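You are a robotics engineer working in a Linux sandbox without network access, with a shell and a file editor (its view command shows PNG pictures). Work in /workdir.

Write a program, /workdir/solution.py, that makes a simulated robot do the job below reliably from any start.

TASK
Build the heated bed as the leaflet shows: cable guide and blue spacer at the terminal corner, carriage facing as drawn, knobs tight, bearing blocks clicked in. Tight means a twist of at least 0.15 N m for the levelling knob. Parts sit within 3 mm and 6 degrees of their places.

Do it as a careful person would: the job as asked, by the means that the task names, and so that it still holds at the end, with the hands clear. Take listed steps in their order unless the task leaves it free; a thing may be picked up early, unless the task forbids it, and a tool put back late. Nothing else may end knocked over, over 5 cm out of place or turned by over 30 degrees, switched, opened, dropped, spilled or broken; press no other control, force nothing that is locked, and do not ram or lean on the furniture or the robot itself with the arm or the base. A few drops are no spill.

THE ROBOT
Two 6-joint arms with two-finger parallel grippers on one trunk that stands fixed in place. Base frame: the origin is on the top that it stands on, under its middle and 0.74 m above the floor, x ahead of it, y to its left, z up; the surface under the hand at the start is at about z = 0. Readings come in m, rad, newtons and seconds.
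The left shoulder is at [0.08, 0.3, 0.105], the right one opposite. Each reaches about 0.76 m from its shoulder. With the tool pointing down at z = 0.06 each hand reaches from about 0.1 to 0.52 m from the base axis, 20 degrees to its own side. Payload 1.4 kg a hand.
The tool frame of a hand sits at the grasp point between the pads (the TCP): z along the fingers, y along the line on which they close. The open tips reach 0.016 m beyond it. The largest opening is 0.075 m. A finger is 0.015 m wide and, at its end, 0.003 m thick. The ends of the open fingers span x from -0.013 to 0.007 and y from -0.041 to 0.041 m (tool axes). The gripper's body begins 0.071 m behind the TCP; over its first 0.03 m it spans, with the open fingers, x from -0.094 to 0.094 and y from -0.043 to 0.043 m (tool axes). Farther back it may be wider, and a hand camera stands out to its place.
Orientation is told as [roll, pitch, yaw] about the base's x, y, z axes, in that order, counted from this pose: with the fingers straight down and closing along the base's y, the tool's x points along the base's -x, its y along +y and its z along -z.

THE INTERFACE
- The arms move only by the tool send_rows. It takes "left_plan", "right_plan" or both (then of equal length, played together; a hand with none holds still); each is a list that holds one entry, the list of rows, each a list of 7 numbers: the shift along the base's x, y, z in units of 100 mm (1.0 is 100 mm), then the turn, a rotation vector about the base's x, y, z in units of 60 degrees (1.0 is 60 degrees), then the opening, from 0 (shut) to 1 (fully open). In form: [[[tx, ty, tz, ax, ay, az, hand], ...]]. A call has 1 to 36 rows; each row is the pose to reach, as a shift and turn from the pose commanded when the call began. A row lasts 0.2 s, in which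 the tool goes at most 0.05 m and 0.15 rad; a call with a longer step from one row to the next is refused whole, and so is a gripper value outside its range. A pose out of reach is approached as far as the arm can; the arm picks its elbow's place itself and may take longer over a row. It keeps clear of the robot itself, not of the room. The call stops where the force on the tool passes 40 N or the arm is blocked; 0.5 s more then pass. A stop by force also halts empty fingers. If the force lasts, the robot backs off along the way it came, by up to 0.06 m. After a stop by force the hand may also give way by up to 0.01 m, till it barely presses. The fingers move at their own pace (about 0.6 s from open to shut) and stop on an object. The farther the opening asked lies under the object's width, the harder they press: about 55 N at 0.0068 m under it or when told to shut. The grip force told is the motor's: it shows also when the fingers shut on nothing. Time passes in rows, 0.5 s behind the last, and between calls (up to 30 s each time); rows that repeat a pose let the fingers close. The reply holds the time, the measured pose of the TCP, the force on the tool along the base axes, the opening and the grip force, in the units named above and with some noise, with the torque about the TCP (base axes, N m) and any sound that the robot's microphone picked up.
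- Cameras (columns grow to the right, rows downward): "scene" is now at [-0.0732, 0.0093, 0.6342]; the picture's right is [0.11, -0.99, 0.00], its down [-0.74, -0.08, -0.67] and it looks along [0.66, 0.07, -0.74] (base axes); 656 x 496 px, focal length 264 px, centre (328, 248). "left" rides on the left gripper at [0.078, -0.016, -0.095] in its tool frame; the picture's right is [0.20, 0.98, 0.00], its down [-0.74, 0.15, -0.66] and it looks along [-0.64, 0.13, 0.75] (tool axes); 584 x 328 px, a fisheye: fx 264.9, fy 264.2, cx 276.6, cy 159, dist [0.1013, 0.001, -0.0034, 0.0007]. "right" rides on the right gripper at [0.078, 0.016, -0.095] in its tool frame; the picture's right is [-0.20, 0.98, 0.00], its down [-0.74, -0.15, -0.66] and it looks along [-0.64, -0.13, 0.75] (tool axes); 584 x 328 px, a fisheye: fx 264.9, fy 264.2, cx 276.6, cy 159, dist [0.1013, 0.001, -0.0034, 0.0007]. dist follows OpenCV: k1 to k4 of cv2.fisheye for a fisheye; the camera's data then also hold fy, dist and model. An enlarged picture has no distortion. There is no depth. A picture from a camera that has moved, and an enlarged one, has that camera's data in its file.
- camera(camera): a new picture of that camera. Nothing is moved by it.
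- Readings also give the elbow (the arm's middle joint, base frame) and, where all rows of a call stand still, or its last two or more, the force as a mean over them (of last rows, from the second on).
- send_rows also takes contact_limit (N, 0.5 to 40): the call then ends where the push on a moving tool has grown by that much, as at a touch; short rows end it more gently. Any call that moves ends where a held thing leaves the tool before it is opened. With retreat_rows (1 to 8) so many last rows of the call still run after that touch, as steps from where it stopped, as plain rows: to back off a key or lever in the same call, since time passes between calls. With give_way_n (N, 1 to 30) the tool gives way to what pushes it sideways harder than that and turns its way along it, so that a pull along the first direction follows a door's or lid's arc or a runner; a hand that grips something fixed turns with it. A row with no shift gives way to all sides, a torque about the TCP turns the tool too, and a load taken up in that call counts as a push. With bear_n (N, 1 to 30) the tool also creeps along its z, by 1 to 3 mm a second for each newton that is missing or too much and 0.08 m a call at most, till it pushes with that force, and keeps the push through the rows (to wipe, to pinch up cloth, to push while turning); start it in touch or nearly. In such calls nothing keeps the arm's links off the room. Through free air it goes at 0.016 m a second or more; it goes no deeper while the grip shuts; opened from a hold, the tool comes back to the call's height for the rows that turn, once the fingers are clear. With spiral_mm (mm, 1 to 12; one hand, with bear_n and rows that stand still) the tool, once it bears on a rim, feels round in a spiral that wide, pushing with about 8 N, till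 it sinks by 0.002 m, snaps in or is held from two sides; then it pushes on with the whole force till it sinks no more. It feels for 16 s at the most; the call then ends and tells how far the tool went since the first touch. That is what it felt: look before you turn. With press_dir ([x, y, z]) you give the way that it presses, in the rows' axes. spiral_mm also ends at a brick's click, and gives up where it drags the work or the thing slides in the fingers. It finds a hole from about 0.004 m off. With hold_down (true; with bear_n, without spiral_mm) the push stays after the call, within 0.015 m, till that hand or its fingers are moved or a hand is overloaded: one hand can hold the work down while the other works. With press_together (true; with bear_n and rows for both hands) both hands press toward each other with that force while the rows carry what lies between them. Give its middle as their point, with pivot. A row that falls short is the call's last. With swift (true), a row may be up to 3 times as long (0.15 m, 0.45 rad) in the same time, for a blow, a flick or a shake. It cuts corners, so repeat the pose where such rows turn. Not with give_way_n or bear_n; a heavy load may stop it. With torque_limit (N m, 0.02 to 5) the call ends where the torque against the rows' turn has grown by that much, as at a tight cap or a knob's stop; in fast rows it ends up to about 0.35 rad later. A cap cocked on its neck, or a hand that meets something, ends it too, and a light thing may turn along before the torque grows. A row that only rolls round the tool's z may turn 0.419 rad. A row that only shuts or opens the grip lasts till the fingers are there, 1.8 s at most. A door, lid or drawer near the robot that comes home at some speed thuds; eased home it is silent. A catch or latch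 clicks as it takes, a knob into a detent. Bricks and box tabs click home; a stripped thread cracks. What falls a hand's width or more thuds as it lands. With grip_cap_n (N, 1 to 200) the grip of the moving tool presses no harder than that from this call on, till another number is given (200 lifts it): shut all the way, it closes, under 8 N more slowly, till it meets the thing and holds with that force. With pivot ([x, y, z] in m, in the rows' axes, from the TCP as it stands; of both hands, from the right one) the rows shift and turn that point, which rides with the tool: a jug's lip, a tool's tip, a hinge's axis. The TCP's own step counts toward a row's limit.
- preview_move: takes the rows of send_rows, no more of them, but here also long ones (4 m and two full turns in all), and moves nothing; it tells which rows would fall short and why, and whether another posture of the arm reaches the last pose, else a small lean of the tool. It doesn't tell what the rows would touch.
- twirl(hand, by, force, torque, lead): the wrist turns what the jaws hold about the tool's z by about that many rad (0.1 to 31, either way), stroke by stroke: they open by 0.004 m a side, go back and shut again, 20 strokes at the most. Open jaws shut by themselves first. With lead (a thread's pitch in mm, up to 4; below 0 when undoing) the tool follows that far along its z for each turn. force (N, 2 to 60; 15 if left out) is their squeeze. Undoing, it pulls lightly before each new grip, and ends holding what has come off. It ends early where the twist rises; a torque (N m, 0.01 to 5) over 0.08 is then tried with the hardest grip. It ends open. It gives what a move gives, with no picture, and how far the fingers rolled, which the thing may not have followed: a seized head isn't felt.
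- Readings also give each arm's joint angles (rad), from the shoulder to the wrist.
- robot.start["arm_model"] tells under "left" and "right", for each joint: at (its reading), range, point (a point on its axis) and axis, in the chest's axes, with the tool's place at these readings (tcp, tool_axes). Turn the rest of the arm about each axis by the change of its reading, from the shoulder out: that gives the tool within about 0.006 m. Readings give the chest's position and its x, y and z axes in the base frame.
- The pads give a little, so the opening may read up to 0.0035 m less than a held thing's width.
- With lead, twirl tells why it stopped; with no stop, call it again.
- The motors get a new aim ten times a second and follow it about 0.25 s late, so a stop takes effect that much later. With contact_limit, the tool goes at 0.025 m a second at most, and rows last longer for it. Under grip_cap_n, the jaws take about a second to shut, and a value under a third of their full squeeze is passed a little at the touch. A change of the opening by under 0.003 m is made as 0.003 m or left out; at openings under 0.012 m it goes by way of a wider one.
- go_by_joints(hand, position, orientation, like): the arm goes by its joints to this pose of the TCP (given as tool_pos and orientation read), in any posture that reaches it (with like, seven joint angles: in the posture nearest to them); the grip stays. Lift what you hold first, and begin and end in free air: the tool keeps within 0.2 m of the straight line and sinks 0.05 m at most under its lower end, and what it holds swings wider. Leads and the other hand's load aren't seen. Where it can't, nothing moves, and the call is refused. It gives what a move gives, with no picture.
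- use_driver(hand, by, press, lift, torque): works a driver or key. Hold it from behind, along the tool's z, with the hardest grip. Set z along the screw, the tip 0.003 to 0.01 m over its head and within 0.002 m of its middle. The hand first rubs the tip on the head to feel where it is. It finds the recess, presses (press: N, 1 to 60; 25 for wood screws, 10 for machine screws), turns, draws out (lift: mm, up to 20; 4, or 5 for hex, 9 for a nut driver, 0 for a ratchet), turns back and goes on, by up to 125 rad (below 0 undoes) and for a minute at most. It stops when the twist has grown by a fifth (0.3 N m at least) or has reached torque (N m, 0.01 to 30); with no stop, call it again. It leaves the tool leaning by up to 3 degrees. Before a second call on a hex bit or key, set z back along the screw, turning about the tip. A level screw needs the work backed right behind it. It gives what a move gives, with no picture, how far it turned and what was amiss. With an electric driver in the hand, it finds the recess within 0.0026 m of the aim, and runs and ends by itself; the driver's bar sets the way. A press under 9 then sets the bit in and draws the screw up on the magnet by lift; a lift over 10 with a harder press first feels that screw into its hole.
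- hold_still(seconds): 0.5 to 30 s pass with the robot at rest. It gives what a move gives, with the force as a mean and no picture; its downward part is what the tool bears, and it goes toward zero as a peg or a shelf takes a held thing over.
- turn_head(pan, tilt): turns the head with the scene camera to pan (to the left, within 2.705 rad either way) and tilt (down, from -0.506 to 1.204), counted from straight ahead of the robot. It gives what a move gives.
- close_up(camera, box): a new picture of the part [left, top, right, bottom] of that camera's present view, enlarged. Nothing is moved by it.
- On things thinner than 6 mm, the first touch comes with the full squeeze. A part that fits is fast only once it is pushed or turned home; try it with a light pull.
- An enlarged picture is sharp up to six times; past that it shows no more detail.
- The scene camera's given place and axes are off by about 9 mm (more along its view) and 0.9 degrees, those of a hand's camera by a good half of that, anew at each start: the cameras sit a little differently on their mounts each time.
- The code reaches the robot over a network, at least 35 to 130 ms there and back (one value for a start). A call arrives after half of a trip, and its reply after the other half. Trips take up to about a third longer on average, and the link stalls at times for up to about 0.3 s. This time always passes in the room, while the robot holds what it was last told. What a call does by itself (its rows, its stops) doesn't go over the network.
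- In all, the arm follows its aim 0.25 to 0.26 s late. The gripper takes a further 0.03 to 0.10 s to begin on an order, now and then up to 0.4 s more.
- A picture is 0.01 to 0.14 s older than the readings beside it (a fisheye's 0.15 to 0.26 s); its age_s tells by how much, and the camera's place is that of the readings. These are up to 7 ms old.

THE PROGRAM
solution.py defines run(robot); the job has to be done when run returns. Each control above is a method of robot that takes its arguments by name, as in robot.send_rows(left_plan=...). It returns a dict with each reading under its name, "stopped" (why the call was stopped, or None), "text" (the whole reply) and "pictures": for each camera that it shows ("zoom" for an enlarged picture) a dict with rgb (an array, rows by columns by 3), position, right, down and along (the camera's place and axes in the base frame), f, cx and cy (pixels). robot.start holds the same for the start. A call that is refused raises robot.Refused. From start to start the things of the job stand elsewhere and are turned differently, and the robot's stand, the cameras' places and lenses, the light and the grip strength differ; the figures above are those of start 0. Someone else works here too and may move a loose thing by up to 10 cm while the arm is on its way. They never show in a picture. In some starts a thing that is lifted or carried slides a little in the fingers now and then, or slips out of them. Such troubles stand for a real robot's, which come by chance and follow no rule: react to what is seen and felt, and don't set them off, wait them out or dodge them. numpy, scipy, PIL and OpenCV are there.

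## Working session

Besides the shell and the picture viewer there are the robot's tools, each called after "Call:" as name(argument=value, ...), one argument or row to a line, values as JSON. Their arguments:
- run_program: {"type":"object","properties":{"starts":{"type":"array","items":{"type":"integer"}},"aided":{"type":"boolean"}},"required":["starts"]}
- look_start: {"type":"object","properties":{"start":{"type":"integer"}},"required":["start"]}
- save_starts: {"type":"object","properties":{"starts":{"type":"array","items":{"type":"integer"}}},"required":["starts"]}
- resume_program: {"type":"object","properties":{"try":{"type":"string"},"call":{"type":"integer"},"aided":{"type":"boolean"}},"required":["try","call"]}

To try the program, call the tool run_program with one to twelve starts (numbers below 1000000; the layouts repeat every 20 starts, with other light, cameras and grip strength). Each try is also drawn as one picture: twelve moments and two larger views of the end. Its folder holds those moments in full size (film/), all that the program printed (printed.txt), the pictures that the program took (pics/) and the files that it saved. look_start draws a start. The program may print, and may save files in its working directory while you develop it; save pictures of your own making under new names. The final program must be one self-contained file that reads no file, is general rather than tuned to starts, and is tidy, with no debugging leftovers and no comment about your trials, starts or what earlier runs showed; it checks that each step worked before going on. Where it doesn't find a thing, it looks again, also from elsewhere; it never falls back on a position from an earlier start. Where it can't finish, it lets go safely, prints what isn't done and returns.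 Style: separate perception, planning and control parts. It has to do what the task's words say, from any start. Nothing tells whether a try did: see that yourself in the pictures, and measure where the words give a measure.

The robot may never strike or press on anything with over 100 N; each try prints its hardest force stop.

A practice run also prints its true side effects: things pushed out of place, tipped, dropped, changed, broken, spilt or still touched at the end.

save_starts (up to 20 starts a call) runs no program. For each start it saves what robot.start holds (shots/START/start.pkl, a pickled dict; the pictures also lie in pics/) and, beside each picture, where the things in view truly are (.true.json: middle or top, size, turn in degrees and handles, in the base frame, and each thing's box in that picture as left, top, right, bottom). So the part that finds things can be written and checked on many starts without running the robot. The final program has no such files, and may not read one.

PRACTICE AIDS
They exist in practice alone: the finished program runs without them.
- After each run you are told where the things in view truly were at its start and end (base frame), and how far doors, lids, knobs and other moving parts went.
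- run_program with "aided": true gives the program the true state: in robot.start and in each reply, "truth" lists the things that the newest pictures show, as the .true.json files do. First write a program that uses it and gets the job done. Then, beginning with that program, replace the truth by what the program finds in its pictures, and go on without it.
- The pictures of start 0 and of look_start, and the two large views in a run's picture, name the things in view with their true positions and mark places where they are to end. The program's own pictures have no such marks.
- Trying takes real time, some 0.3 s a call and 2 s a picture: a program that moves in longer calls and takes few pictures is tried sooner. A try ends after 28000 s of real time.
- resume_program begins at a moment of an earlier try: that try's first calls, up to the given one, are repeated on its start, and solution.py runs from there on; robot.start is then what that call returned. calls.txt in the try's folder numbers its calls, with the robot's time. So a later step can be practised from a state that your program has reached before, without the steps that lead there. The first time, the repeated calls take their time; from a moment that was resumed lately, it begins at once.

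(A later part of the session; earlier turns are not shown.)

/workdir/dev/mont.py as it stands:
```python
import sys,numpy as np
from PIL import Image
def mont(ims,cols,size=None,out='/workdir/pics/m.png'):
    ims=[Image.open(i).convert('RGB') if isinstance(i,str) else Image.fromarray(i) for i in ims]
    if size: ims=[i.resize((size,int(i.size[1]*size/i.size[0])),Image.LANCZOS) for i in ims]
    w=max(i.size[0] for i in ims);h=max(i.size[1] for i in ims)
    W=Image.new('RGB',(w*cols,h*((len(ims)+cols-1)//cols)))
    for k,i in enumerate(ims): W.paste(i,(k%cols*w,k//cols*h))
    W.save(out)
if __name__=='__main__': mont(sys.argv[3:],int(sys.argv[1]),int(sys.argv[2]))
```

```bash
cd /workdir && cat src/60_hand.py; cat dev/x16.py dev/dbg.py dev/build.py dev/sum.sh
```

```text
# ----------------------------------------------------------------------------
# Control
# ----------------------------------------------------------------------------

FULL_OPENING = 75 * MM
ROW_SHIFT, ROW_TURN, MOST_ROWS = 40 * MM, 0.142, 36
TOUCH = 5.5
WIDE_VIEW = [70, 0, 490, 260]
# Half the backlash of each joint; the weight of the arm holds the second and third to one side.
PLAY = np.array([0.17, 0, 0, 0.08, 0.13, 0.15]) * DEG
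# How far each motor trails its command through friction, and how much more for each metre of reach.
DRAG, DRAG_BY_REACH = np.array([[0.26, 0.27, 0.48, 0.58, 0.55, 0.38], [0, 1.25, 0, 0, 0, 0]]) * DEG


def read_pose(reading, side):
    rotation = Rotation.from_euler("xyz", reading[side + "_orientation"]).as_matrix()
    return pose(reading[side + "_tool_pos"], rotation=rotation @ FINGERS_DOWN)


class Hand:
    """One arm with its gripper and camera, commanded in calibrated coordinates.

    Three sets of angles are kept: the aim that the motors were given, the motors
    as they read, and the joints, which follow the motors with some backlash.
    """

    def __init__(self, robot, side):
        self.robot, self.side = robot, side
        self.lens = {key: value for key, value in robot.start["pictures"][side].items() if key != "rgb"}
        mount = invert(read_pose(robot.start, side)) @ camera_pose(self.lens)
        self.arm = Arm(robot.start["arm_model"][side], np.array(robot.start["chest position"]), mount)
        self.gains = white_balance(robot.start["pictures"][side]["rgb"][:120, 150:420])
        self.opening, self.load, self.parked = FULL_OPENING, None, False
        self.joints, self.sag = self.arm.home, np.zeros(6)
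        self.note(robot.start)
        self.aim = self.motors

    def note(self, reply):
        """Takes in the readings of a reply."""
        self.reply = reply
        self.width = reply[self.side + "_gripper_width"]
        self.force = np.array(reply[self.side + "_contact_force"])
        self.twist = reply[self.side + "_ft_torque"][2]
        self.motors = np.array(reply[self.side + "_joint angles"])[JOINTS]
        self.sharpen(read_pose(reply, self.side))

    def sharpen(self, read_tool):
        """Refines the motors' rounded readings by the tool's read pose."""
        tool = self.arm.true_tool(self.motors) @ invert(self.arm.read_tool(self.motors)) @ read_tool
        self.motors = self.arm.solve(tool, self.motors)[0][0]
        self.joints = np.clip(self.joints, self.motors - PLAY, self.motors + PLAY)

    @property
    def tool(self):
        return self.arm.true_tool(self.joints)

    @property
    def camera(self):
        return self.tool @ self.arm.mount

    def own_solids(self):
        """The fingers in the camera's frame."""
        return placed(fingers(self.width), invert(self.arm.mount))

    def picture(self, points=None):
        """The wide view, or a close-up of points on the bench, taken while the arm is at rest."""
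        view = WIDE_VIEW if points is None else fisheye_box(self.lens, apply(invert(self.camera), points))
        for _ in range(3):
            before = self.tool
            picture = Picture(self.robot.close_up(camera=self.side, box=view)["pictures"]["zoom"], self.gains)
            self.sharpen(picture.read_pose @ invert(self.arm.read_mount))
            if np.linalg.norm(difference(self.tool, before)[:3]) < 0.4 * MM:
                break
        return picture

    def rows(self, aims):
        start = self.arm.read_tool(self.aim)
        changes = [difference(tool, start) for tool in self.arm.read_tool(np.array(aims))]
        return {self.side + "_plan": [[[*map(float, change / np.repeat([0.1, 60 * DEG], 3)), self.opening / FULL_OPENING]
                                       for change in changes]]}

    def send(self, aims, **options):
        """Sends one row for each aim; returns why the call was stopped, if it was."""
        try:
            reply = self.robot.send_rows(**self.rows(aims), **options)
        except self.robot.Refused as refusal:
            raise Trouble(f"the {self.side} hand's move was refused: {refusal}") from refusal
        self.note(reply)
        behind = difference(self.arm.read_tool(aims[-1]), self.arm.read_tool(self.motors))
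        short = "out of reach" in reply["text"] or np.linalg.norm(behind * np.repeat([1, 0.2], 3)) > 0.12
        stopped = reply["stopped"] or ("the arm fell short" if short else None)
        self.aim = self.motors if stopped else aims[-1]
        trace(self, aims, options)  #dbg
        return stopped

    def permits(self, postures):
        """Whether the robot would let the arm go through these postures."""
        ahead = np.r_[postures[0][0], self.arm.home[1:5], postures[0][5]]
        try:
            text = self.robot.preview_move(**self.rows([*np.linspace(self.aim, ahead, 4)[1:], *postures]))["text"]
        except self.robot.Refused:
            return False
        short = re.search(r"fall short: row ([\d, ]+)", text)
        log("      preview", pstr(self.arm.true_tool(postures[-1])), text[:150])  #dbg
        return not short or max(map(int, re.findall(r"\d+", short[1]))) <= 3

    def drag(self, joints):
        return DRAG + DRAG_BY_REACH * ground_gap(self.arm.read_tool(joints), pose(self.arm.foot))

    def next_aim(self, aim, joints, target):
        """The aim that takes the joints on to a target.

        It leads each joint by its backlash and friction.  On a short way, where
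        that lead is already there, the joint sticks and is pushed harder.
        """
        way, band = target - joints, PLAY + self.drag(target)
        sense, short = np.sign(way) * (abs(way) > 0.03 * DEG), abs(way).max() < 2.5 * DEG
        led = target + self.sag + sense * band * np.where(abs(way) < 0.5 * DEG, 0.8, 1)
        pushed = aim + 0.65 * way
        if short:
            return np.where(sense * (led - pushed) > 0, led, pushed)
        return np.where(sense, led, np.clip(pushed, led - band, led + band))

    def line(self, start, end, pace):
        """The aims, one for each row, on the way from one aim to another."""
        probe = self.arm.read_tool(np.linspace(start, end, 9))
        steps = np.array([difference(b, a) for a, b in zip(probe, probe[1:])])
        longest = np.maximum(np.linalg.norm(steps[:, :3], axis=1) / ROW_SHIFT,
                             np.linalg.norm(steps[:, 3:], axis=1) / ROW_TURN).max()
        return list(np.linspace(start, end, 2 + int(8 * longest / pace))[1:])

    def follow(self, path, hold=0, pace=1.0, **options):
        """Moves along rows of joint angles; returns why it was stopped, if it was."""
        aims = [self.aim]
        for joints, target in zip([self.joints, *path], path):
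            aims += self.line(aims[-1], self.next_aim(aims[-1], joints, target), pace)
        aims += aims[-1:] * hold
        for first in range(1, len(aims), MOST_ROWS):
            stopped = self.send(aims[first:first + MOST_ROWS], **options)
            if stopped:
                return stopped
        self.sag += 0.5 * (abs(target - joints) > 2 * DEG) * (target - self.joints)
        return None

    def move(self, path, **options):
        """Moves along rows of joint angles, where nothing should be met."""
        stopped = self.follow(path, **options)
        if stopped:
            raise Trouble(f"the {self.side} hand was stopped: {stopped}")

    def shift(self, change, **options):
        """Moves the tool by a shift and a turn."""
        count = 1 + int(np.linalg.norm(change[:3]) / (25 * MM))
        tools = [advanced(self.tool, change * share) for share in np.arange(1, count + 1) / count]
        self.move(self.arm.postures(tools, self.joints), **options)

    def go(self, goal, **options):
        """Moves straight to a pose near by."""
        self.shift(difference(goal, self.tool), **options)

    def rise(self, height):
        """Lifts the fingertips straight up by most of the height; far out, the tool leans outward for it."""
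        axis, tips = np.cross(unit((self.tool[:3, 3] - self.arm.foot) * [1, 1, 0]), UP), pose(FINGER_TIP * UP)
        goals = np.array([advanced(self.tool @ tips, np.r_[height * UP, lean * DEG * axis]) @ invert(tips)
                          for lean in (0, 2, 4, 7, 10, 15, 20, -5, -10)])
        goal = goals[np.argmax(self.arm.solve(goals, self.joints)[1] > 0.01)]
        for _ in range(3):
            if difference(goal, self.tool)[2] > 4 * MM:
                self.go(goal)

    def centre(self, goal, tolerance, calls, points=FINGER_TIP * UP, slack=np.inf):
        """Brings points of the tool over their goals, and to within slack of their height; returns whether they are."""
        for call in range(calls + 1):
            miss = difference(goal, self.tool)
            aside = np.linalg.norm((apply(goal, points) - apply(self.tool, points))[..., :2], axis=-1).max()
            if abs(miss[2]) < slack or miss[2] < 0 and self.force[2] > TOUCH:
                miss[2] = 0
            if aside < tolerance and not miss[2] or call == calls:
                return aside < tolerance and not miss[2]
            self.shift(miss)

    def lower(self, goal, step, push=TOUCH, play=0.0):
        """Sinks in steps to the goal, keeping over it within play; returns False if the tool bears on something before."""
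        for _ in range(40):
            miss = difference(goal, self.tool)
            if miss[2] > -0.7 * MM:
                return True
            if self.force[2] > push:
                break
            aside = miss[:2] - unit(miss[:2]) * min(play, np.linalg.norm(miss[:2]))
            self.shift(np.r_[aside, max(-step, min(miss[2], -1.5 * MM)), miss[3:]])
        return False

    def press(self, goal, push):
        """Presses down harder and harder, keeping the goal's bearing; returns whether something clicked."""
        for _ in range(25):
            miss = difference(goal, self.tool)
            aside = miss[:2] - unit(miss[:2]) * min(MM, np.linalg.norm(miss[:2]))
            target = advanced(self.tool, np.r_[aside, -6 * MM, miss[3:]])
            stopped = self.send([self.aim + self.arm.postures(target, self.joints)[0] - self.joints])
            if "heard" in self.reply:
                return True
            if stopped or self.force[2] > push:
                break
        return False

    def relax(self):
        """Aims the motors at where they are, so that the tool presses on nothing."""
        self.send(self.line(self.aim, self.motors + self.sag, 0.6))

    def grip(self, opening, **options):
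        """Sets the fingers' opening and waits for them."""
        self.opening = float(np.clip(opening, 0, FULL_OPENING))
        self.send([self.aim], **options)


class Head:
    """The scene camera; its error on the mount is taken from a sight of the bed."""

    def __init__(self, robot):
        self.robot, self.error, self.gains = robot, np.eye(4), None

    def turn(self, pan, tilt):
        self.robot.turn_head(pan=float(pan), tilt=float(tilt))

    def wide(self):
        data = self.robot.camera(camera="scene")["pictures"]["scene"]
        if self.gains is None:
            plain = Picture(data, np.ones(3))
            cells = apply(invert(plain.read_pose), bench_grid())
            self.gains = white_balance(plain.colours(plain.pixels(cells))[plain.shows(cells)])
        return Picture(data, self.gains)

    def zoom(self, wide, middle, times):
        """A close-up around a pixel of the wide picture."""
        half = wide.size / times / 2
        middle = np.clip(middle, half, wide.size - half)
        view = [int(value) for value in np.r_[middle - half, middle + half]]
        return Picture(self.robot.close_up(camera="scene", box=view)["pictures"]["zoom"], self.gains)

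    def camera(self, picture):
        return picture.read_pose @ self.error


def run(robot):
    job = begin(robot)
    try:
        print("undone", job.build())
        job.clear_way(None)
        checkpoint(job, "end")
    except Exception:
        log(traceback.format_exc())
        print("failed")


import pickle, time, traceback
from PIL import Image
np.set_printoptions(precision=2, suppress=True, linewidth=200)
_LOG = open("log.txt", "a")
_T0 = time.time()
_N = [0, 0]
LAST = [None]


def log(*a):
    print(*[("%.2f" % x if isinstance(x, (float, np.floating)) else x) for x in a], file=_LOG, flush=True)


def pstr(T):
    return "[%.1f %.1f %.1f | %.1f %.1f]" % (*(T[:3, 3] / MM), yaw_of(T) / DEG, lean_of(T) / DEG)


def trace(hand, aims, options):
    r = hand.reply
    T = hand.tool
    log("   .%d t%.1f %s n%d lag%s at%s y%.1f F%s w%.1f/%.0f" % (_N[1], r["time"], hand.side[0], len(aims), ((hand.aim - hand.motors) / DEG).round(1), (T[:3, 3] / MM).round(1), tool_yaw(T) / DEG, hand.force, hand.width / MM, r[hand.side + "_finger_force"]), "Tz%.2f" % r[hand.side + "_ft_torque"][2],
        options or "", (r["stopped"] or "")[:90], [l for l in r["text"].splitlines() if not re.match(r"time|left_|right_|chest|head|stops so|stopped|\w+ joints allow", l)] or "")


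def shot(name, pic, *fits):
    im = pic.rgb.clip(0, 255).astype("u1").copy()
    for T, outline, blockers in fits:
        for r in match_edges(pic, T, outline, list(blockers), 3):
            u = pic.pixels(apply(T, r[:3]))
            cv2.circle(im, tuple(int(v) for v in u.round()), 1, (0, 255, 0) if r[7] > 0 and abs((u - r[3:5]) @ r[5:7]) < 1.2 else (255, 0, 255), -1)
    _N[0] += 1
    Image.fromarray(im).save("d%03d_%s.jpg" % (_N[0], name.replace(" ", "_")), quality=90)
    return "d%03d" % _N[0]


class Counted:
    def __init__(s, robot):
        s._r = robot
        s.start = robot.start
        s.Refused = robot.Refused

    def __getattr__(s, k):
        f = getattr(s._r, k)

        def g(**kw):
            r = f(**kw)
            _N[1] += 1
            LAST[0] = r
            return r
        return g


_SHAPES = {s.name: s for s in (BED, CARRIAGE) + SMALL_SHAPES}
_SAVED = []


def _pack(x, job):
    if isinstance(x, Shape):
        return ("@shape", x.name)
    if isinstance(x, Arm):
        return ("@arm", [h.arm for h in job.hands].index(x))
    if isinstance(x, Part):
        return ("@part", x.shape.name, x.pose)
    if isinstance(x, Slot):
        return ("@slot", x.name)
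    if isinstance(x, tuple) and hasattr(x, "_fields"):
        return ("@nt", type(x).__name__, [_pack(v, job) for v in x])
    return x


def _unpack(x, job):
    if isinstance(x, tuple) and x and isinstance(x[0], str):
        if x[0] == "@shape":
            return _SHAPES[x[1]]
        if x[0] == "@arm":
            return job.hands[x[1]].arm
        if x[0] == "@part":
            return Part(_SHAPES[x[1]], x[2])
        if x[0] == "@slot":
            return slot_named(job, x[1])
        if x[0] == "@nt":
            return globals()[x[1]](*[_unpack(v, job) for v in x[2]])
    return x


def slot_named(job, name):
    return next(s for step in job.bench.steps for s in step if s.name == name)


def checkpoint(job, name):
    """state as plain data, for resume_program"""
    d = dict(calls=_N[1], time=max(h.reply.get("time", 0) for h in job.hands), bed=job.bench.bed, leaflet=job.bench.leaflet, head=(job.head.error, job.head.gains),
             loose=[(p.shape.name, p.pose) for p in job.bench.loose], mounted=[s.name for s in job.bench.mounted],
             hands=[dict(errors=h.arm.errors, aim=h.aim, sag=h.sag, joints=h.joints, opening=h.opening, parked=h.parked, width=h.width, load=_pack(h.load, job)) for h in job.hands])
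    if not _SAVED:
        _SAVED.append(1)
        pickle.dump(job.robot.start, open("ck_start.pkl", "wb"))
    pickle.dump(d, open("ck_%s.pkl" % name.replace(" ", "_"), "wb"))
    log("CHECKPOINT", name, "calls", _N[1], "time", d["time"], "real %.0f" % (time.time() - _T0))


def restore(robot, start, d):
    reply = robot.start
    robot.start = start
    _N[1] = d["calls"]
    job = Job(robot)
    job.bench.bed, job.bench.leaflet = d["bed"], d["leaflet"]
    job.head.error, job.head.gains = d["head"]
    job.bench.loose += [Part(_SHAPES[n], p) for n, p in d["loose"]]
    job.bench.mounted += [slot_named(job, n) for n in d["mounted"]]
    reply = robot.hold_still(seconds=0.5)
    for h, e in zip(job.hands, d["hands"]):
        h.arm.set_errors(e["errors"])
        h.opening, h.parked, h.load, h.joints = e["opening"], e["parked"], _unpack(e.get("load"), job), e["joints"]
        h.note(reply)
        h.aim, h.sag = e["aim"], e["sag"]
    return job


def begin(robot):
    robot = Counted(robot)
    if CK:
        return restore(robot, *CK)
    job = Job(robot)
    job.prepare()
    checkpoint(job, "prepared")
    return job


def truth_knob():
    return [(x["name"][:3], x["centre"], x["yaw"], x["tilt"]) for x in (LAST[0].get("truth") or []) if ("knob" in x["name"] or "heated" in x["name"]) and x["centre"][2] > 0.01]


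_FITS = open("fits.pkl", "ab")


def keepfit(tag, hand, shape, guess, pictures, blockers, leeway, reaches):
    pickle.dump(dict(tag=tag, shape=shape.name, guess=guess, camera=hand.camera, tool=hand.tool, gains=hand.gains, leeway=leeway, reaches=reaches,
                     blockers=[b.corners.astype("f4") for b in blockers], pics=[(p.f, *(p.middle + 0.5), *p.read_pose[:3, 3]) for p in pictures]), _FITS)
    _FITS.flush()
"""build.py [extra.py ...] [ck.pkl]: dev build (with debug, optionally with an embedded checkpoint); build.py final: stripped"""
import sys,glob,re,os,pickle,zlib,base64
import numpy as np
os.chdir('/workdir')
files=sorted(glob.glob('src/*.py'))
if sys.argv[1:]==['final']:
    s=''.join(open(f).read() for f in files)
    s=''.join(l for l in s.splitlines(True) if '#dbg' not in l)
else:
    s=''.join(open(f).read() for f in files+['dev/dbg.py']+[a for a in sys.argv[1:] if a.endswith('.py')])
    ck=[a for a in sys.argv[1:] if a.endswith('.pkl')]
    if ck:
        d=pickle.load(open(ck[0],'rb')); st=pickle.load(open(os.path.dirname(ck[0])+'/ck_start.pkl','rb'))
        st.pop('truth',None)
        for k,p in st['pictures'].items():
            r=np.zeros_like(p['rgb']); 
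            if k!='scene': r[:120,150:420]=p['rgb'][:120,150:420]
            p['rgb']=r
        blob=base64.b64encode(zlib.compress(pickle.dumps((st,d)))).decode()
        s+='\nimport base64, zlib\nCK = pickle.loads(zlib.decompress(base64.b64decode("%s")))\n'%blob
        print('resume at call',d['calls'],'of',os.path.dirname(ck[0]))
    else: s+='\nCK = None\n'
compile(s,'solution.py','exec');open('solution.py','w').write(s);print(len(s.splitlines()),'lines')
#!/bin/bash
# sum.sh run : short summary of each try
for d in runs/$1*; do echo "$d: $(grep -c STALL $d/log.txt) stalls; $(grep -c relay $d/log.txt) relaylegs; $(grep CHECKPOINT $d/log.txt | tail -1)"; grep "TROUBLE" $d/log.txt | uniq -c | cut -c1-150; done
```

```bash
cd /workdir && sed -n 1,260p src/70_job.py
```

```text
# ----------------------------------------------------------------------------
# Job
# ----------------------------------------------------------------------------

Load = namedtuple("Load", "part in_tool width leg")
PART_COUNTS = {GUIDE: 1, SHORT_SPACER: 1, TALL_SPACER: 3, CARRIAGE: 1, KNOB: 4, BLOCK: 3}
# Views of the bed for calibrating: swing and reach beside the bed's middle, height, yaw and tilt of the tool.
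CALIBRATION_VIEWS = ((0, -0.04, 0.13, 0, 15), (0.2, -0.08, 0.08, -60, 5), (0.05, -0.05, 0.075, -95, 0),
                     (0, -0.15, 0.09, -20, -8), (0, 0.02, 0.08, 15, 28), (-0.2, -0.08, 0.08, 65, 5),
                     (0.1, -0.1, 0.1, 30, 10), (-0.1, -0.02, 0.09, -30, 20))
HEAD_VIEWS = ((0, 1.0), (-0.6, 1.0), (0.6, 1.0))
SEARCH_SWINGS = np.array([-70, -30, 10, 50]) * DEG
WIDE_REACH = (30, 20, 12, 7, 4, 3)
KNOB_TRAVEL, THREAD_PITCH = 4.5 * MM, 0.8 * MM
SEATING_TWIST, FIRM_TWIST, CLICK_PUSH = 0.2, 0.3, 34
ATTEMPTS = 8
# Where a part is tried over its place, in mm along and across the hand's heading.
ENTRY_PROBES = ((0, 0), (0, 0), (-1, 0), (1, 0), (0, -1), (0, 1), (-2, 0), (2, 0))


def leeway(shift, height, lean, turn):
    """Standard deviations of a guessed pose, given in mm and degrees."""
    return np.array([shift * MM, shift * MM, height * MM, lean * DEG, lean * DEG, turn * DEG])


def around(point, radius):
    return point + radius * np.vstack([np.eye(3), -np.eye(3)])


class Workplace:
    """The robot at its bench: looks at things and moves the hands through free air."""

    def __init__(self, robot):
        self.robot, self.head, self.bench = robot, Head(robot), Bench()
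        self.hands = [Hand(robot, "right"), Hand(robot, "left")]
        self.planner = Planner(self.bench, [hand.arm for hand in self.hands], self.permits)

    def hand_of(self, arm):
        return next(hand for hand in self.hands if hand.arm is arm)

    def permits(self, arm, postures):
        hand = self.hand_of(arm)
        self.clear_way(hand)
        return hand.permits(postures)

    # Moving

    def body(self, hand):
        if hand.load:
            return loaded_body(hand.width, hand.load.part.shape, hand.load.in_tool)
        return hand_body(round(max(hand.opening, hand.width), 3))

    def clear_way(self, hand):
        for other in self.hands:
            if other is not hand and not other.parked:
                self.park(other)

    def travel(self, hand, joints, **options):
        """Takes the hand to a posture on a way that clears what is known to be on the bench."""
        path = [joints]
        if self.bench.bed is not None:
            path = self.planner.route(hand.arm, hand.joints, joints, self.body(hand), hand.load and hand.load.part)
        hand.parked = False
        hand.move(path, **options)

    def posture(self, hand, swing, reach, height, yaw=0.0, tilt=10 * DEG):
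        """The joint angles for a tool pose given about the arm's own axis, drawn in till it is in reach."""
        radii = np.arange(reach, 0.17, -0.01)
        joints, room = hand.arm.solve([tool_pose(hand.arm.foot + [r * np.cos(swing), r * np.sin(swing), height],
                                                 swing + yaw, tilt) for r in radii])
        return joints[np.argmax(room > JOINT_MARGIN)]

    def park(self, hand):
        self.travel(hand, self.posture(hand, np.sign(hand.arm.foot[1]) * 70 * DEG, 0.22, 0.15))
        hand.parked = True

    def hover(self, hand, tool, height):
        """Comes down to a pose over the tool's, as high as asked or as the arm can."""
        self.clear_way(hand)
        heights = np.arange(height + 15 * MM, 0, -5 * MM)
        joints, room = hand.arm.solve([raised(tool, h) for h in heights])
        if room.max() <= 0.02:
            raise Trouble("a pose is out of the arm's reach")
        top = np.argmax(room > min(0.04, room.max() - 0.01))
        self.travel(hand, joints[top])
        hand.go(raised(tool, min(height, heights[top] - 8 * MM)), hold=1)

    # Seeing

    def fit(self, hand, shape, guess, pictures, leeway, reaches, blockers=()):
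        """A shape's pose on the bench, fitted to pictures of the hand's camera."""
        to_camera = invert(hand.camera)
        blockers = hand.own_solids() + placed(blockers, to_camera)
        leeway = leeway * [1, 1, 1, 1, 1, 1 if shape.period else 0.001]
        fit = fit_pose(pictures, to_camera @ guess, shape.outline, blockers, leeway, reaches)
        log("  fit", shape.name, [shot(shape.name, p, (fit.pose, shape.outline, blockers)) for p in pictures], pstr(guess), "->", pstr(hand.camera @ fit.pose), fit.support, fit.count, np.sqrt(np.diag(fit.spread))[:3] / MM)  #dbg
        keepfit(_N[0], hand, shape, to_camera @ guess, pictures, blockers, leeway, reaches)  #dbg
        return fit._replace(pose=hand.camera @ fit.pose)

    def load_solids(self, hand):
        return placed(hand.load.part.shape.solids, hand.tool @ hand.load.in_tool) if hand.load else []

    def see_flat(self, hand, shape, guess, wide, blockers):
        """Fits the bed or the carriage near where it is thought to be, or else searches the picture for it."""
        fit = self.fit(hand, shape, guess, [wide], leeway(8, 3, 1, 3), (24, 14, 8, 5, 3, 3), blockers)
        if fit.support > 0.7 and fit.count > 40:
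            return fit
        fit = find_flat(shape, wide, hand.camera, hand.own_solids() + placed(blockers, invert(hand.camera)),
                        leeway(8, 3, 1, 4))
        if not fit:
            raise Trouble(f"the {shape.name} is not where it was")
        return fit._replace(pose=hand.camera @ fit.pose)

    def see_bed(self, hand, wide, close, filling=()):
        """The bed's pose as this hand sees it now; filling lists slots that may be filled already."""
        def blockers(bed):
            return (self.load_solids(hand) + self.bench.mounted_solids(bed)
                    + [solid for slot in filling for solid in placed(slot.shape.rough, bed @ slot.seat)])

        fit = self.see_flat(hand, BED, self.bench.bed, wide, blockers(self.bench.bed))
        fit = self.fit(hand, BED, fit.pose, [wide, close], leeway(2, 2, 0.5, 1), (5, 3, 2), blockers(fit.pose))
        self.bench.bed = levelled(fit.pose)
        return fit.pose

    def see_parts(self, hand, wide):
        blockers = hand.own_solids() + placed(self.load_solids(hand), invert(hand.camera))
        shown = self.bench.update(wide, hand.camera, blockers)
        log("  parts", shot("parts", wide), [(p.shape.name[:2], pstr(p.pose)) for p in shown])  #dbg
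        return shown

    def find_bed(self):
        """Finds the bed with the scene camera and sets that camera right by it."""
        for pan, tilt in ((0, 1.0), (0.5, 0.9), (-0.5, 0.9), (0, 0.8)):
            self.head.turn(pan, tilt)
            wide = self.head.wide()
            rough = find_flat(BED, wide, wide.read_pose, [], leeway(10, 15, 1.2, 4))
            if rough:
                close = self.head.zoom(wide, wide.pixels(rough.pose[:3, 3]), 0.75 * 1.3 * wide.size[1] / wide.f / 0.37)
                fit = fit_pose([close], rough.pose, BED.outline, [], leeway(5, 10, 1, 1), (8, 5, 3, 2))
                self.bench.bed = levelled(wide.read_pose @ fit.pose)
                self.head.error = invert(wide.read_pose) @ self.bench.bed @ invert(fit.pose)
                log("bed", shot("scene", close, (fit.pose, BED.outline, [])), pstr(wide.read_pose @ fit.pose), fit.support)  #dbg
                return wide
        raise Trouble("the heated bed is not to be seen")

    def survey(self, wide):
        """Notes the leaflet and the loose parts that the scene camera shows."""
        camera = self.head.camera(wide)
        bed = placed(BED.rough[:1], invert(camera) @ self.bench.bed)
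        surfaces = surface_map(wide, camera, bed)
        if self.bench.leaflet is None:
            self.bench.leaflet = find_leaflet(surfaces)
        if self.missing(CARRIAGE):
            place, share = match_plan(surfaces, carriage_plan, 0.19, np.arange(0, 90, 5) * DEG)
            if share > 0.45:
                self.bench.loose.append(Part(CARRIAGE, place))
        coloured = np.max([shape.colour(wide.rgb) for shape in SMALL_SHAPES], axis=0) > 0.3
        pixels = np.array([pixel for pixel in np.argwhere(coloured & (wide.cover(bed) == 0))[:, ::-1]
                           if not self.bench.out_of_bounds(wide.ground_point(camera, pixel, 0.01))]).reshape(-1, 2)
        for _ in range(8):
            if len(pixels) < 4:
                break
            first = pixels[np.argmin(pixels.sum(1))]
            group = pixels[(abs(pixels - first) < wide.size / 4.5).all(1)]
            middle = (group.min(0) + group.max(0)) / 2
            close = self.head.zoom(wide, middle, 2.8)
            shown = self.bench.update(close, camera, [])
            log("  tile", shot("tile", close), [(p.shape.name[:2], pstr(p.pose)) for p in shown])  #dbg
            pixels = pixels[(abs(pixels - middle) > wide.size / 6.5).any(1)]

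    def missing(self, shape):
        mounted = sum(slot.shape is shape for slot in self.bench.mounted)
        return max(0, PART_COUNTS[shape] - mounted - len(self.bench.parts(shape)))

    def calibrate(self, hand):
        """Learns how the arm and its camera differ from their readings, from views of the bed."""
        self.clear_way(hand)
        bed, views = self.bench.bed, []
        away = bed[:3, 3] - hand.arm.foot
        swing, reach = np.arctan2(away[1], away[0]), min(np.linalg.norm(away), 0.46)
        for aside, farther, height, yaw, tilt in CALIBRATION_VIEWS:
            self.travel(hand, self.posture(hand, swing + aside, reach + farther, height, yaw * DEG, tilt * DEG), hold=2)
            wide = hand.picture()
            fit = self.fit(hand, BED, bed, [wide], leeway(20, 20, 3.5, 3.5), (50, 35, 20, 10, 6, 4, 3, 2))
            if fit.support > 0.75 and fit.count > 100:
                views.append((hand.joints, bed @ invert(fit.pose) @ hand.camera))
                misfits = hand.arm.calibrate(views)
                log("  misfits", misfits, hand.arm.errors[:6] / DEG, hand.arm.errors[6:9] / MM, hand.arm.errors[12:15] / MM)  #dbg
                if (misfits < 4).sum() >= 6:
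                    return
        if len(views) < 4:
            raise Trouble(f"the {hand.side} hand's camera does not make out the bed")


class Job(Workplace):
    """The steps of the leaflet."""

    def prepare(self):
        for hand in self.hands:
            self.park(hand)
        self.survey(self.find_bed())
        log("leaflet", self.bench.leaflet is not None and pstr(self.bench.leaflet), {s.name: self.missing(s) for s in PART_COUNTS})  #dbg
        for hand in reversed(self.hands):
            self.calibrate(hand)
        self.search(lambda: not any(map(self.missing, PART_COUNTS)))

    def search(self, found):
        """Looks over the bench from one place after another, till found() holds."""
        for pan, tilt in HEAD_VIEWS:
            if found():
                return
            self.clear_way(None)
            self.head.turn(pan, tilt)
            self.survey(self.head.wide())
        for hand, swing in product(self.hands, SEARCH_SWINGS):
            if found():
                return
            self.clear_way(hand)
            self.travel(hand, self.posture(hand, -np.sign(hand.arm.foot[1]) * swing, 0.21, 0.15, 0, 0), hold=2)
            self.see_parts(hand, hand.picture())

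    # Taking

    def examine(self, hand, part):
        """Measures a part that lies before the hand's camera; returns by how much it seems higher than it is."""
        shape, wide = part.shape, hand.picture()
        if shape is CARRIAGE:
            fit = find_flat(shape, wide, hand.camera, hand.own_solids(), leeway(8, 3, 1, 4))
            if not fit:
                self.bench.loose.remove(part)
                raise Trouble("the carriage is not where it was")
            guesses, reaches = [hand.camera @ fit.pose], (5, 3, 3)
            pictures = [wide, hand.picture(around(guesses[0][:3, 3], 0.05))]
        else:
            if part not in self.see_parts(hand, wide):
                if part in self.bench.loose:
                    self.bench.loose.remove(part)
                raise Trouble(f"the {shape.name} is not where it was")
            turns = {BLOCK: range(0, 180, 30), GUIDE: (0, -20, 20, 180), KNOB: (0, 10, 20)}.get(shape, [0])
            guesses = [part.pose @ pose(shape.centre) @ pose(yaw=turn * DEG) @ pose(-shape.centre) for turn in turns]
            pictures, reaches = [hand.picture(around(apply(part.pose, shape.centre), shape.radius + 6 * MM))], WIDE_REACH
        fit = max((self.fit(hand, shape, guess, pictures, leeway(4, 2, 0.3, 12), reaches) for guess in guesses),
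                  key=lambda fit: fit.support)
        if fit.support < 0.65:
            raise Trouble(f"the {shape.name} can't be made out")
        part.pose = levelled(fit.pose, part.pose[2, 3])
        return fit.pose[2, 3] - part.pose[2, 3]

    def approach(self, slot):
        """Brings a hand over a part for the slot; returns the hand, the leg and the error of its height."""
        shape = slot.shape
        leg = self.planner.leg(self.bench.parts(shape), slot)
        for _ in range(3):
            hand = self.hand_of(leg.take.hold.arm)
            log("leg", slot.name, hand.side, leg.take.hold.yaw, leg.take.hold.tilt / DEG, pstr(leg.part.pose), "relay" if not leg.slot else "", pstr(leg.leave.place), leg.take.merit, leg.leave.merit)  #dbg
            hand.opening = grip_width(shape, leg.take.hold) + TAKING_GAP
            self.hover(hand, leg.take.tool, LOOK_HEIGHT)
            height = self.examine(hand, leg.part)
```

```bash
cd /workdir && sed -n 261,510p src/70_job.py
```

```text
            leg = self.planner.leg([leg.part], slot, hand.tool)
            change = difference(leg.take.tool, hand.tool)
            if leg.take.hold.arm is hand.arm and np.linalg.norm(change[:2]) < 0.02 and np.linalg.norm(change[3:]) < 0.3:
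                return hand, leg, height
        raise Trouble(f"no settled way to take the {shape.name}")

    def grasp(self, hand, leg, height):
        """Comes down on the leg's part and closes the fingers on it."""
        shape, place, goal = leg.part.shape, raised(leg.take.place, height), raised(leg.take.tool, height)
        width = grip_width(shape, leg.take.hold)
        hand.opening = width + TAKING_GAP
        hand.go(raised(goal, shape.height - GRIPS[shape].point[2] * MM + 6 * MM))
        hand.centre(goal, 2 * MM, 3)
        if not hand.lower(raised(goal, MM), 8 * MM):
            raise Trouble(f"the fingers met something on their way to the {shape.name}")
        hand.centre(goal, MM, 3, slack=1.5 * MM)
        close = hand.picture(around(apply(place, shape.centre), min(shape.radius + 5 * MM, 0.05)))
        fit = self.fit(hand, shape, place, [close], leeway(2, 1.5, 0.3, 3), (20, 10, 5, 3))
        if fit.support < 0.55 or ground_gap(fit.pose, place) > 4 * MM:
            raise Trouble(f"the {shape.name} has moved")
        hand.grip(0, grip_cap_n=GRIPS[shape].squeeze)
        if not min(GRIPS[shape].widths.values()) * MM - 5 * MM < hand.width < width + 2 * MM:
            raise Trouble(f"the fingers did not close on the {shape.name}")
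        in_tool = invert(hand.tool) @ fit.pose
        in_tool[1, 3] -= apply(in_tool, np.array(GRIPS[shape].point) * MM)[1]
        hand.load = Load(leg.part, in_tool, hand.width, leg)
        self.bench.loose.remove(leg.part)

    def see_load(self, hand, pictures):
        """Measures how the part lies in the fingers, in which it may have slid."""
        shape, guess = hand.load.part.shape, hand.tool @ hand.load.in_tool
        fit = self.fit(hand, shape, guess, pictures, leeway(1, 0.7, 0.7, 4), (12, 6, 4, 3))
        if fit.support < 0.7:
            slid = [self.fit(hand, shape, raised(guess, -drop), pictures, leeway(3, 3, 5, 5), WIDE_REACH)
                    for drop in (0, 4 * MM)]
            fit = max([fit] + slid, key=lambda other: other.support + 0.1 * (other is fit))
        if fit.support < 0.4:
            raise Trouble(f"the {shape.name} is not seen in the fingers")
        log("  in tool", pstr(hand.load.in_tool), "->", pstr(invert(hand.tool) @ fit.pose), motion_vector(invert(guess) @ fit.pose) / np.repeat([MM, DEG], 3))  #dbg
        hand.load = hand.load._replace(in_tool=invert(hand.tool) @ fit.pose)

    def let_go(self, hand, height):
        hand.relax()
        hand.grip(grip_width(hand.load.part.shape, hand.load.leg.take.hold) + LEAVING_GAP)
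        hand.load = None
        hand.rise(height)

    def put_down(self, hand, place):
        """Stands the held part on the table."""
        part = hand.load.part
        self.hover(hand, place @ invert(hand.load.in_tool), 12 * MM)
        centre = apply(hand.tool @ hand.load.in_tool, part.shape.centre)
        self.see_load(hand, [hand.picture(around(centre, min(part.shape.radius + 5 * MM, 0.05)))])
        hand.lower(raised(place @ invert(hand.load.in_tool), -3 * MM), 3 * MM, 4.0)
        part.pose = levelled(hand.tool @ hand.load.in_tool)
        self.bench.loose.append(part)
        self.let_go(hand, part.shape.height + 5 * MM)

    # Mounting

    def sight(self, hand, slot, twin):
        """Measures the held part and the bed; returns the tool's pose for the part seated as its twin."""
        held = apply(hand.tool @ hand.load.in_tool, slot.shape.hull.corners)
        seat = apply(self.bench.bed, slot.seat[:3, 3])
        wide = hand.picture()
        if slot.shape is CARRIAGE:
            close = hand.picture(around(seat + 0.02 * UP, 0.06))
            self.see_load(hand, [wide, close])
        else:
            close = hand.picture(np.vstack([held, around(seat, 0.025)]))
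            self.see_load(hand, [close])
        return self.see_bed(hand, wide, close) @ twin @ invert(hand.load.in_tool)

    def engage(self, hand, slot):
        """Lowers the part till it has entered its place; returns the tool's pose for the part seated."""
        twin = invert(self.bench.bed) @ hand.load.leg.leave.place
        self.hover(hand, self.bench.bed @ twin @ invert(hand.load.in_tool), slot.entry + ENTRY_GAP)
        goal = self.sight(hand, slot, twin)
        for aside in ENTRY_PROBES:
            hand.go(raised(goal, slot.entry + 4 * MM), hold=1)
            goal = self.sight(hand, slot, twin)
            points = apply(hand.load.in_tool, STUDS if slot.shape is CARRIAGE else np.zeros(3))
            aim = pose(apply(pose(yaw=tool_yaw(goal)), np.r_[aside, 0] * MM)) @ goal
            ok = hand.centre(raised(aim, slot.entry + 2.5 * MM), 0.45 * MM, 6, points, 1.5 * MM)
            log("  centred", ok, ((apply(aim, points) - apply(hand.tool, points)) / MM).ravel())  #dbg
            if hand.lower(raised(aim, slot.entry - (2.6 if slot.shape is BLOCK else 3.2) * MM), 2 * MM):
                return goal
            log("  STALL", ((apply(aim, points) - apply(hand.tool, points)) / MM).ravel())  #dbg
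            hand.rise(ENTRY_GAP)
        raise Trouble(f"the {slot.name} does not go on")

    def mount(self, hand, slot):
        """Sets the held part into its slot and lets go."""
        goal = self.engage(hand, slot)
        if slot.shape is BLOCK:
            clicked = hand.press(goal, CLICK_PUSH)
            log("  pressed", clicked, difference(goal, hand.tool) / np.repeat([MM, DEG], 3))  #dbg
            if not clicked:
                hand.relax()
                raise Trouble(f"the {slot.name} does not click in")
        else:
            hand.lower(raised(goal, KNOB_TRAVEL if slot.shape is KNOB else -MM), 6 * MM, play=MM)
            log("  down", difference(goal, hand.tool) / np.repeat([MM, DEG], 3))  #dbg
        self.let_go(hand, slot.entry + 10 * MM)

    def seat_error(self, hand, slot):
        """How a part sits against its seat, as a shift and a turn, or None if it isn't seen there."""
        shape, wide = slot.shape, hand.picture()
        close = hand.picture(around(apply(self.bench.bed @ slot.seat, shape.centre), min(shape.radius + 15 * MM, 0.06)))
        bed = self.see_bed(hand, wide, close, [slot])
        seat, pictures = bed @ slot.seat, [wide, close] if shape is CARRIAGE else [close]
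        guesses = [seat @ pose(KNOB_TRAVEL / 2 * UP, turn * DEG) for turn in (0, 10, 20)] if shape is KNOB else [seat]
        blockers = placed(BED.studs + BED.raised[1:], bed) + self.bench.mounted_solids(bed, slot)
        fit = max((self.fit(hand, shape, guess, pictures, leeway(1, 2, 1, 8), WIDE_REACH[1:], blockers)
                   for guess in guesses), key=lambda fit: fit.support)
        log("  seat", slot.name, motion_vector(invert(seat) @ fit.pose) / np.repeat([MM, DEG], 3), fit.support)  #dbg
        return motion_vector(invert(seat) @ fit.pose) if fit.support > 0.5 else None

    def check_seat(self, hand, slot):
        """Notes the slot as filled if the hand's camera shows its part in it."""
        error = self.seat_error(hand, slot)
        if error is None or np.linalg.norm(error[:2]) > 4 * MM:
            raise Trouble(f"the {slot.name} is not seen in its place")
        if error[2] > (KNOB_TRAVEL if slot.shape is KNOB else 0) + 3.5 * MM:
            raise Trouble(f"the {slot.name} sits too high")
        self.bench.mounted.append(slot)

    # Screwing

    def see_knob(self, hand, place):
        """The middle of the underside of a knob that sits on its stud near this place."""
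        close = hand.picture(around(place + KNOB.centre, 0.032))
        fit = max((self.fit(hand, KNOB, pose(place, turn * DEG), [close], leeway(3, 2, 0.5, 12), WIDE_REACH)
                   for turn in (0, 10, 20)), key=lambda fit: fit.support)
        if fit.support < 0.55:
            raise Trouble("the knob is not seen on its stud")
        return fit.pose[:3, 3]

    def stroke(self, hand, tools, drift):
        """Grips a knob and turns it through the tool poses, ending shifted by drift; returns whether it got tight."""
        hand.grip(0, grip_cap_n=200)
        tools = tools.copy()
        tools[:, :3, 3] += np.linspace(hand.tool[:3, 3] - tools[0, :3, 3], drift, len(tools))
        postures, twists = hand.arm.postures(tools), []
        if hand.follow(postures[2::2], pace=2, swift=True, torque_limit=SEATING_TWIST):
            for posture in postures[np.argmin(abs(postures[:, 5] - hand.joints[5])) + 1:]:
                hand.send(hand.line(hand.aim, posture + hand.sag, 1.0))
                twists.append(hand.twist)
                if hand.twist > 2 * FIRM_TWIST or len(twists) > 2 and min(twists[-3:]) > FIRM_TWIST:
                    hand.relax()
                    return True
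        return False

    def tighten(self, slot):
        """Screws a knob down, stroke by stroke, till it is tight on the carriage."""
        place = apply(self.bench.bed, slot.seat[:3, 3]) + KNOB_TRAVEL / 2 * UP
        sweep = self.planner.sweep(place)
        hand = self.hand_of(sweep.arm)
        log("sweep", hand.side, len(sweep.tools), lean_of(sweep.tools[0]) / DEG, sweep.merit)  #dbg
        hand.opening = SWEEP_OPENING
        self.hover(hand, pose(place) @ sweep.tools[0], 20 * MM)
        place = home = self.see_knob(hand, place)
        hand.centre(pose(place) @ sweep.tools[0], 2 * MM, 3)
        advance = THREAD_PITCH * len(sweep.tools) * SWEEP_STEP / (2 * np.pi)
        for count in range(int(2.5 * KNOB_TRAVEL / advance)):
            tools = pose(place) @ sweep.tools
            hand.centre(tools[0], 2 * MM, 6, slack=2 * MM)
            log("stroke", count, place / MM, difference(tools[0], hand.tool) / np.repeat([MM, DEG], 3), truth_knob())  #dbg
            tight = self.stroke(hand, tools, np.r_[(home - place)[:2], -advance])
            hand.grip(SWEEP_OPENING)
            if tight:
                hand.rise(25 * MM)
                error = self.seat_error(hand, slot)
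                if error is None or error[2] > 0.55 * KNOB_TRAVEL:
                    raise Trouble(f"the {slot.name} has stuck before it is down")
                return
            back = hand.arm.postures(tools[::3])
            reached = np.argmin(abs(back[:, 5] - hand.joints[5]))
            hand.move(back[max(reached - 1, 0)::-1], hold=1, pace=3, swift=True)
            place = self.see_knob(hand, place)
        raise Trouble(f"the {slot.name} does not get tight")

    # The whole

    def recover(self):
        """Empties the hands, lifts them and looks at what lies before them."""
        for hand in self.hands:
            if hand.parked:
                continue
            hand.relax()
            if hand.load and hand.width > hand.load.width - 3 * MM:
                hand.rise(35 * MM)
                self.put_down(hand, self.planner.spot_for(hand.load.part, hand.load.leg.take))
            else:
                hand.grip(max(hand.width + LEAVING_GAP, hand.opening))
                hand.load = None
                hand.rise(50 * MM)
            if self.bench.bed is not None:
                self.see_parts(hand, hand.picture())

    def fill(self, slot):
        """Fetches a part and mounts it, by way of other spots on the table if need be."""
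        for _ in range(4):
            self.search(lambda: self.bench.parts(slot.shape))
            if not self.bench.parts(slot.shape):
                raise Trouble(f"no {slot.shape.name} is to be seen")
            hand, leg, height = self.approach(slot)
            self.grasp(hand, leg, height)
            hand.rise(18 * MM)
            checkpoint(self, "held " + slot.name)  #dbg
            if leg.slot:
                self.mount(hand, slot)
                return self.check_seat(hand, slot)
            self.put_down(hand, leg.leave.place)
        raise Trouble(f"no hand gets the {slot.name} to its place")

    def persist(self, action, *arguments):
        """Tries an action several times, with a recovery after each trouble; returns whether it worked."""
        for _ in range(ATTEMPTS):
            try:
                action(*arguments)
                return True
            except Trouble as trouble:
                print(f"trouble: {trouble}")
                log("TROUBLE", action.__name__, trouble)  #dbg
                checkpoint(self, "trouble %d" % _N[1])  #dbg
            try:
                self.recover()
            except Trouble as trouble:
                print(f"trouble: {trouble}")
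                log("TROUBLE in recovery", trouble)  #dbg
        return False

    def build(self):
        """Goes through the leaflet's steps; returns what is left undone."""
        undone = []
        for step in self.bench.steps:
            for slot in sorted(step, key=lambda slot: -(self.bench.bed @ slot.seat)[1, 3]):
                if slot in self.bench.mounted:  #dbg
                    continue  #dbg
                if not self.persist(self.fill, slot):
                    return [slot.name for step in self.bench.steps for slot in step if slot not in self.bench.mounted]
                if slot.shape is KNOB and not self.persist(self.tighten, slot):
                    undone.append(f"{slot.name} tight")
                checkpoint(self, slot.name)  #dbg
        return undone
```

```bash
cd /workdir && cat dev/lib.py dev/t15.py dev/t16.py dev/slips.py; ls runs | tail -15; ls shots
```

```text
import sys,glob,pickle,json,time
sys.path.insert(0,'/workdir/dev')
from mont import mont
for _f in sorted(glob.glob('/workdir/src/*.py')): exec(compile(open(_f).read(),_f,'exec'))
np.set_printoptions(precision=2,suppress=True,linewidth=170)
def startof(s): return pickle.load(open(f'/workdir/shots/{s}/start.pkl','rb'))
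def truthof(s): return json.load(open(f'/workdir/shots/{s}/pics/000_scene.true.json'))['things']
def readtool(rd,h): return pose(rd[h+'_tool_pos'],rotation=Rotation.from_euler('xyz',rd[h+'_orientation']).as_matrix()@FINGERS_DOWN)
def armof(st,h): return Arm(st['arm_model'][h],np.array(st['chest position']),invert(readtool(st,h))@camera_pose(st['pictures'][h]))
def overlay(pic,T,outline,blockers=(),reach=3,im=None):
    im=pic.rgb.clip(0,255).astype('u1').copy() if im is None else im
    m=match_edges(pic,T,outline,list(blockers),reach)
    for r in m:
        u=pic.pixels(apply(T,r[:3]));e=abs((u-r[3:5])@r[5:7])
        cv2.circle(im,tuple(u.round().astype(int)),1,(0,255,0) if r[7]>0 and e<1.2 else (255,0,255),-1)
    return im

SHAPES={s.name:s for s in (BED,CARRIAGE)+SMALL_SHAPES}
def pstr(T): return "[%.1f %.1f %.1f | %.1f %.1f]" % (*(T[:3, 3] / MM), yaw_of(T) / DEG, lean_of(T) / DEG)
def fits_of(run,shape=None,tags=None):
    """recorded fits of a run, ready to be replayed"""
    from PIL import Image
    d=glob.glob('/workdir/runs/%s*'%run)[0];index=[(j,json.load(open(j))) for j in sorted(glob.glob(d+'/pics/*zoom.json'))]
    keys=np.array([[m['f'],m['cx'],m['cy'],*m['position']] for j,m in index]);f=open(d+'/fits.pkl','rb')
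    while True:
        try: r=pickle.load(f)
        except EOFError: return
        if shape and r['shape']!=shape or tags and r['tag'] not in tags: continue
        ks=[np.argmin(abs(keys-p).sum(1)) for p in r['pics']]
        r['pictures']=[Picture(dict(index[k][1],rgb=np.array(Image.open(index[k][0][:-4]+'png').convert('RGB'))),r['gains']) for k in ks]
        r['blockers']=[Solid(c) for c in r['blockers']];r['shape']=SHAPES[r['shape']]
        yield r
def refit(r,**kw):
    r=dict(r,**kw);return fit_pose(r['pictures'],r['guess'],r['shape'].outline,r['blockers'],r['leeway'],r['reaches'])
from t14 import *
from cal0 import truecam
def cmp(S,T):
    out=[];used=set()
    for g in S:
        c=apply(g.pose,g.shape.centre)[:2]
        cand=[(np.linalg.norm(c-t['centre'][:2]),i) for i,t in enumerate(T) if NAME.get(t['name']) is g.shape]
        d,i=min(cand) if cand else (9,0)
        if d>.025: out.append('FALSE %s %s %.2f'%(g.shape.name,c,g.overlap))
        else: used.add(i);out.append('%s%.0f/%.2f'%(g.shape.name[:2],d/MM,g.overlap)+('/%.0f'%(wrap(yaw_of(g.pose)-T[i]['yaw']*DEG,g.shape.period)/DEG) if g.shape.period>1 else ''))
    return out,len([t for t in T if t['name'] in NAME])-len(used)
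def ign(L): return lambda p:(not on_bench(p)) or (lambda q:q[0]>0 and abs(q[1])<.22+.6*q[0])(apply(invert(L),p))
if __name__=='__main__':
  for s in range(20):
    st=startof(s);T=truthof(s);pic=scenepic(st['pictures']['scene']);C=pic.read_pose
    f=find_flat(BED,pic,C,[],[.01,.01,.015,.02,.02,.06]);B=tp([t for t in T if t['name']=='heated bed'][0]);C=B@invert(f.pose)
    L=tp([t for t in T if t['name']=='leaflet'][0])@pose(yaw=90*DEG)@pose([-.0965,0,0]);t0=time.time()
    S=find_small_parts(pic,C,placed(BED.raised[1:],f.pose),ign(L));o,miss=cmp(S,T)
    print(s,'miss',miss,*o,'%.1f'%(time.time()-t0))
  for s,run in enumerate(('runs/004_start0','runs/004_start1')):
    st=startof(s);T=truthof(s);B=tp([t for t in T if t['name']=='heated bed'][0]);L=tp([t for t in T if t['name']=='leaflet'][0])@pose(yaw=90*DEG)@pose([-.0965,0,0])
    for h in('right','left'):
        A=armof(st,h);g=white_balance(st['pictures'][h]['rgb'][:120,150:420])
        for k in range(0,24,4):
            p,rd=pickle.load(open(f'{run}/{h}{k:02d}.pkl','rb'));pic=Picture(p,g);C=truecam(s,h,p,rd);t0=time.time()
            S=find_small_parts(pic,C,placed(fingers(rd[h+'_gripper_width']),invert(A.mount))+placed(BED.raised[1:],invert(C)@B),ign(L));o,miss=cmp(S,T)
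            print(s,h,k,*o,'%.1f'%(time.time()-t0))
from t14 import *
NAME['bed carriage']=CARRIAGE
def benchof(s):
    T=truthof(s);b=Bench()
    for t in T:
        if t['name']=='heated bed': b.bed=tp(t)
        elif t['name']=='leaflet': b.leaflet=tp(t)@pose(yaw=90*DEG)@pose([-.0965,0,0])
        else: b.loose.append(Part(NAME[t['name']],tp(t)@pose([0,-.0085*(t['name']=='cable guide'),0])))
    return b
if __name__=='__main__':
  for s in map(int,sys.argv[1:]):
    st=startof(s);b=benchof(s);arms=[armof(st,h) for h in('right','left')];P=Planner(b,arms,lambda a,j:True);out=[];t0=time.time()
    for step in make_slots():
        for slot in sorted(step,key=lambda sl:-ground_gap(b.bed@sl.seat,pose(arms[0].foot))):
            for k in range(4):
                if not b.parts(slot.shape): out.append('none');break
                try: leg=P.leg(b.parts(slot.shape),slot)
                except Trouble as e: out.append('!!'+str(e));break
                A=leg.take.hold.arm
                out.append('%s%s:%s%.0f(%.1f,%.1f)'%('' if leg.slot else '>',slot.name[:2],'RL'[arms.index(A)],leg.take.hold.tilt/DEG,leg.take.merit,leg.leave.merit))
                load=placed(slot.shape.rough,invert(grasp_offset(slot.shape,leg.take.hold)))
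                q=A.solve([raised(leg.take.tool,.02),raised(leg.leave.tool,(slot.entry if leg.slot else 0)+.012)])[0]
                try: path=P.route(A,q[0],q[1],loaded_body(.02,slot.shape,invert(grasp_offset(slot.shape,leg.take.hold))),leg.part);out[-1]+='p%d'%len(path)
                except Trouble as e: out[-1]+='!!route'
                if leg.slot: b.loose.remove(leg.part);b.mounted.append(slot);break
                leg.part.pose=leg.leave.place
    print(s,'%.0fs'%(time.time()-t0),*out,flush=True)
import re,glob,sys,numpy as np
for f in sorted(glob.glob('runs/%s*/log.txt'%sys.argv[1])):
    name='';n=0
    for l in open(f):
        if l.startswith('leg'): name=l[4:18]
        if 'CHECKPOINT held' in l: n+=1
        m=re.match(r'\s+in tool .*\] \[(.*?)\]\s*$',l)
        if m:
            v=np.array(m[1].split(),float)
            if abs(v[:3]).max()>float(sys.argv[2]) or abs(v[3:5]).max()>4: print('  ',f[5:17],name,v.round(1))
    print(f[5:17],n,'lifts')
037_start0
038_start0
039_start0
040_start101
040_start102
040_start103
040_start104
040_start105
040_start106
040_start107
040_start108
040_start109
040_start110
040_start111
040_start114
0
1
10
11
12
13
14
15
16
17
18
19
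2
3
4
5
6
7
8
9
```

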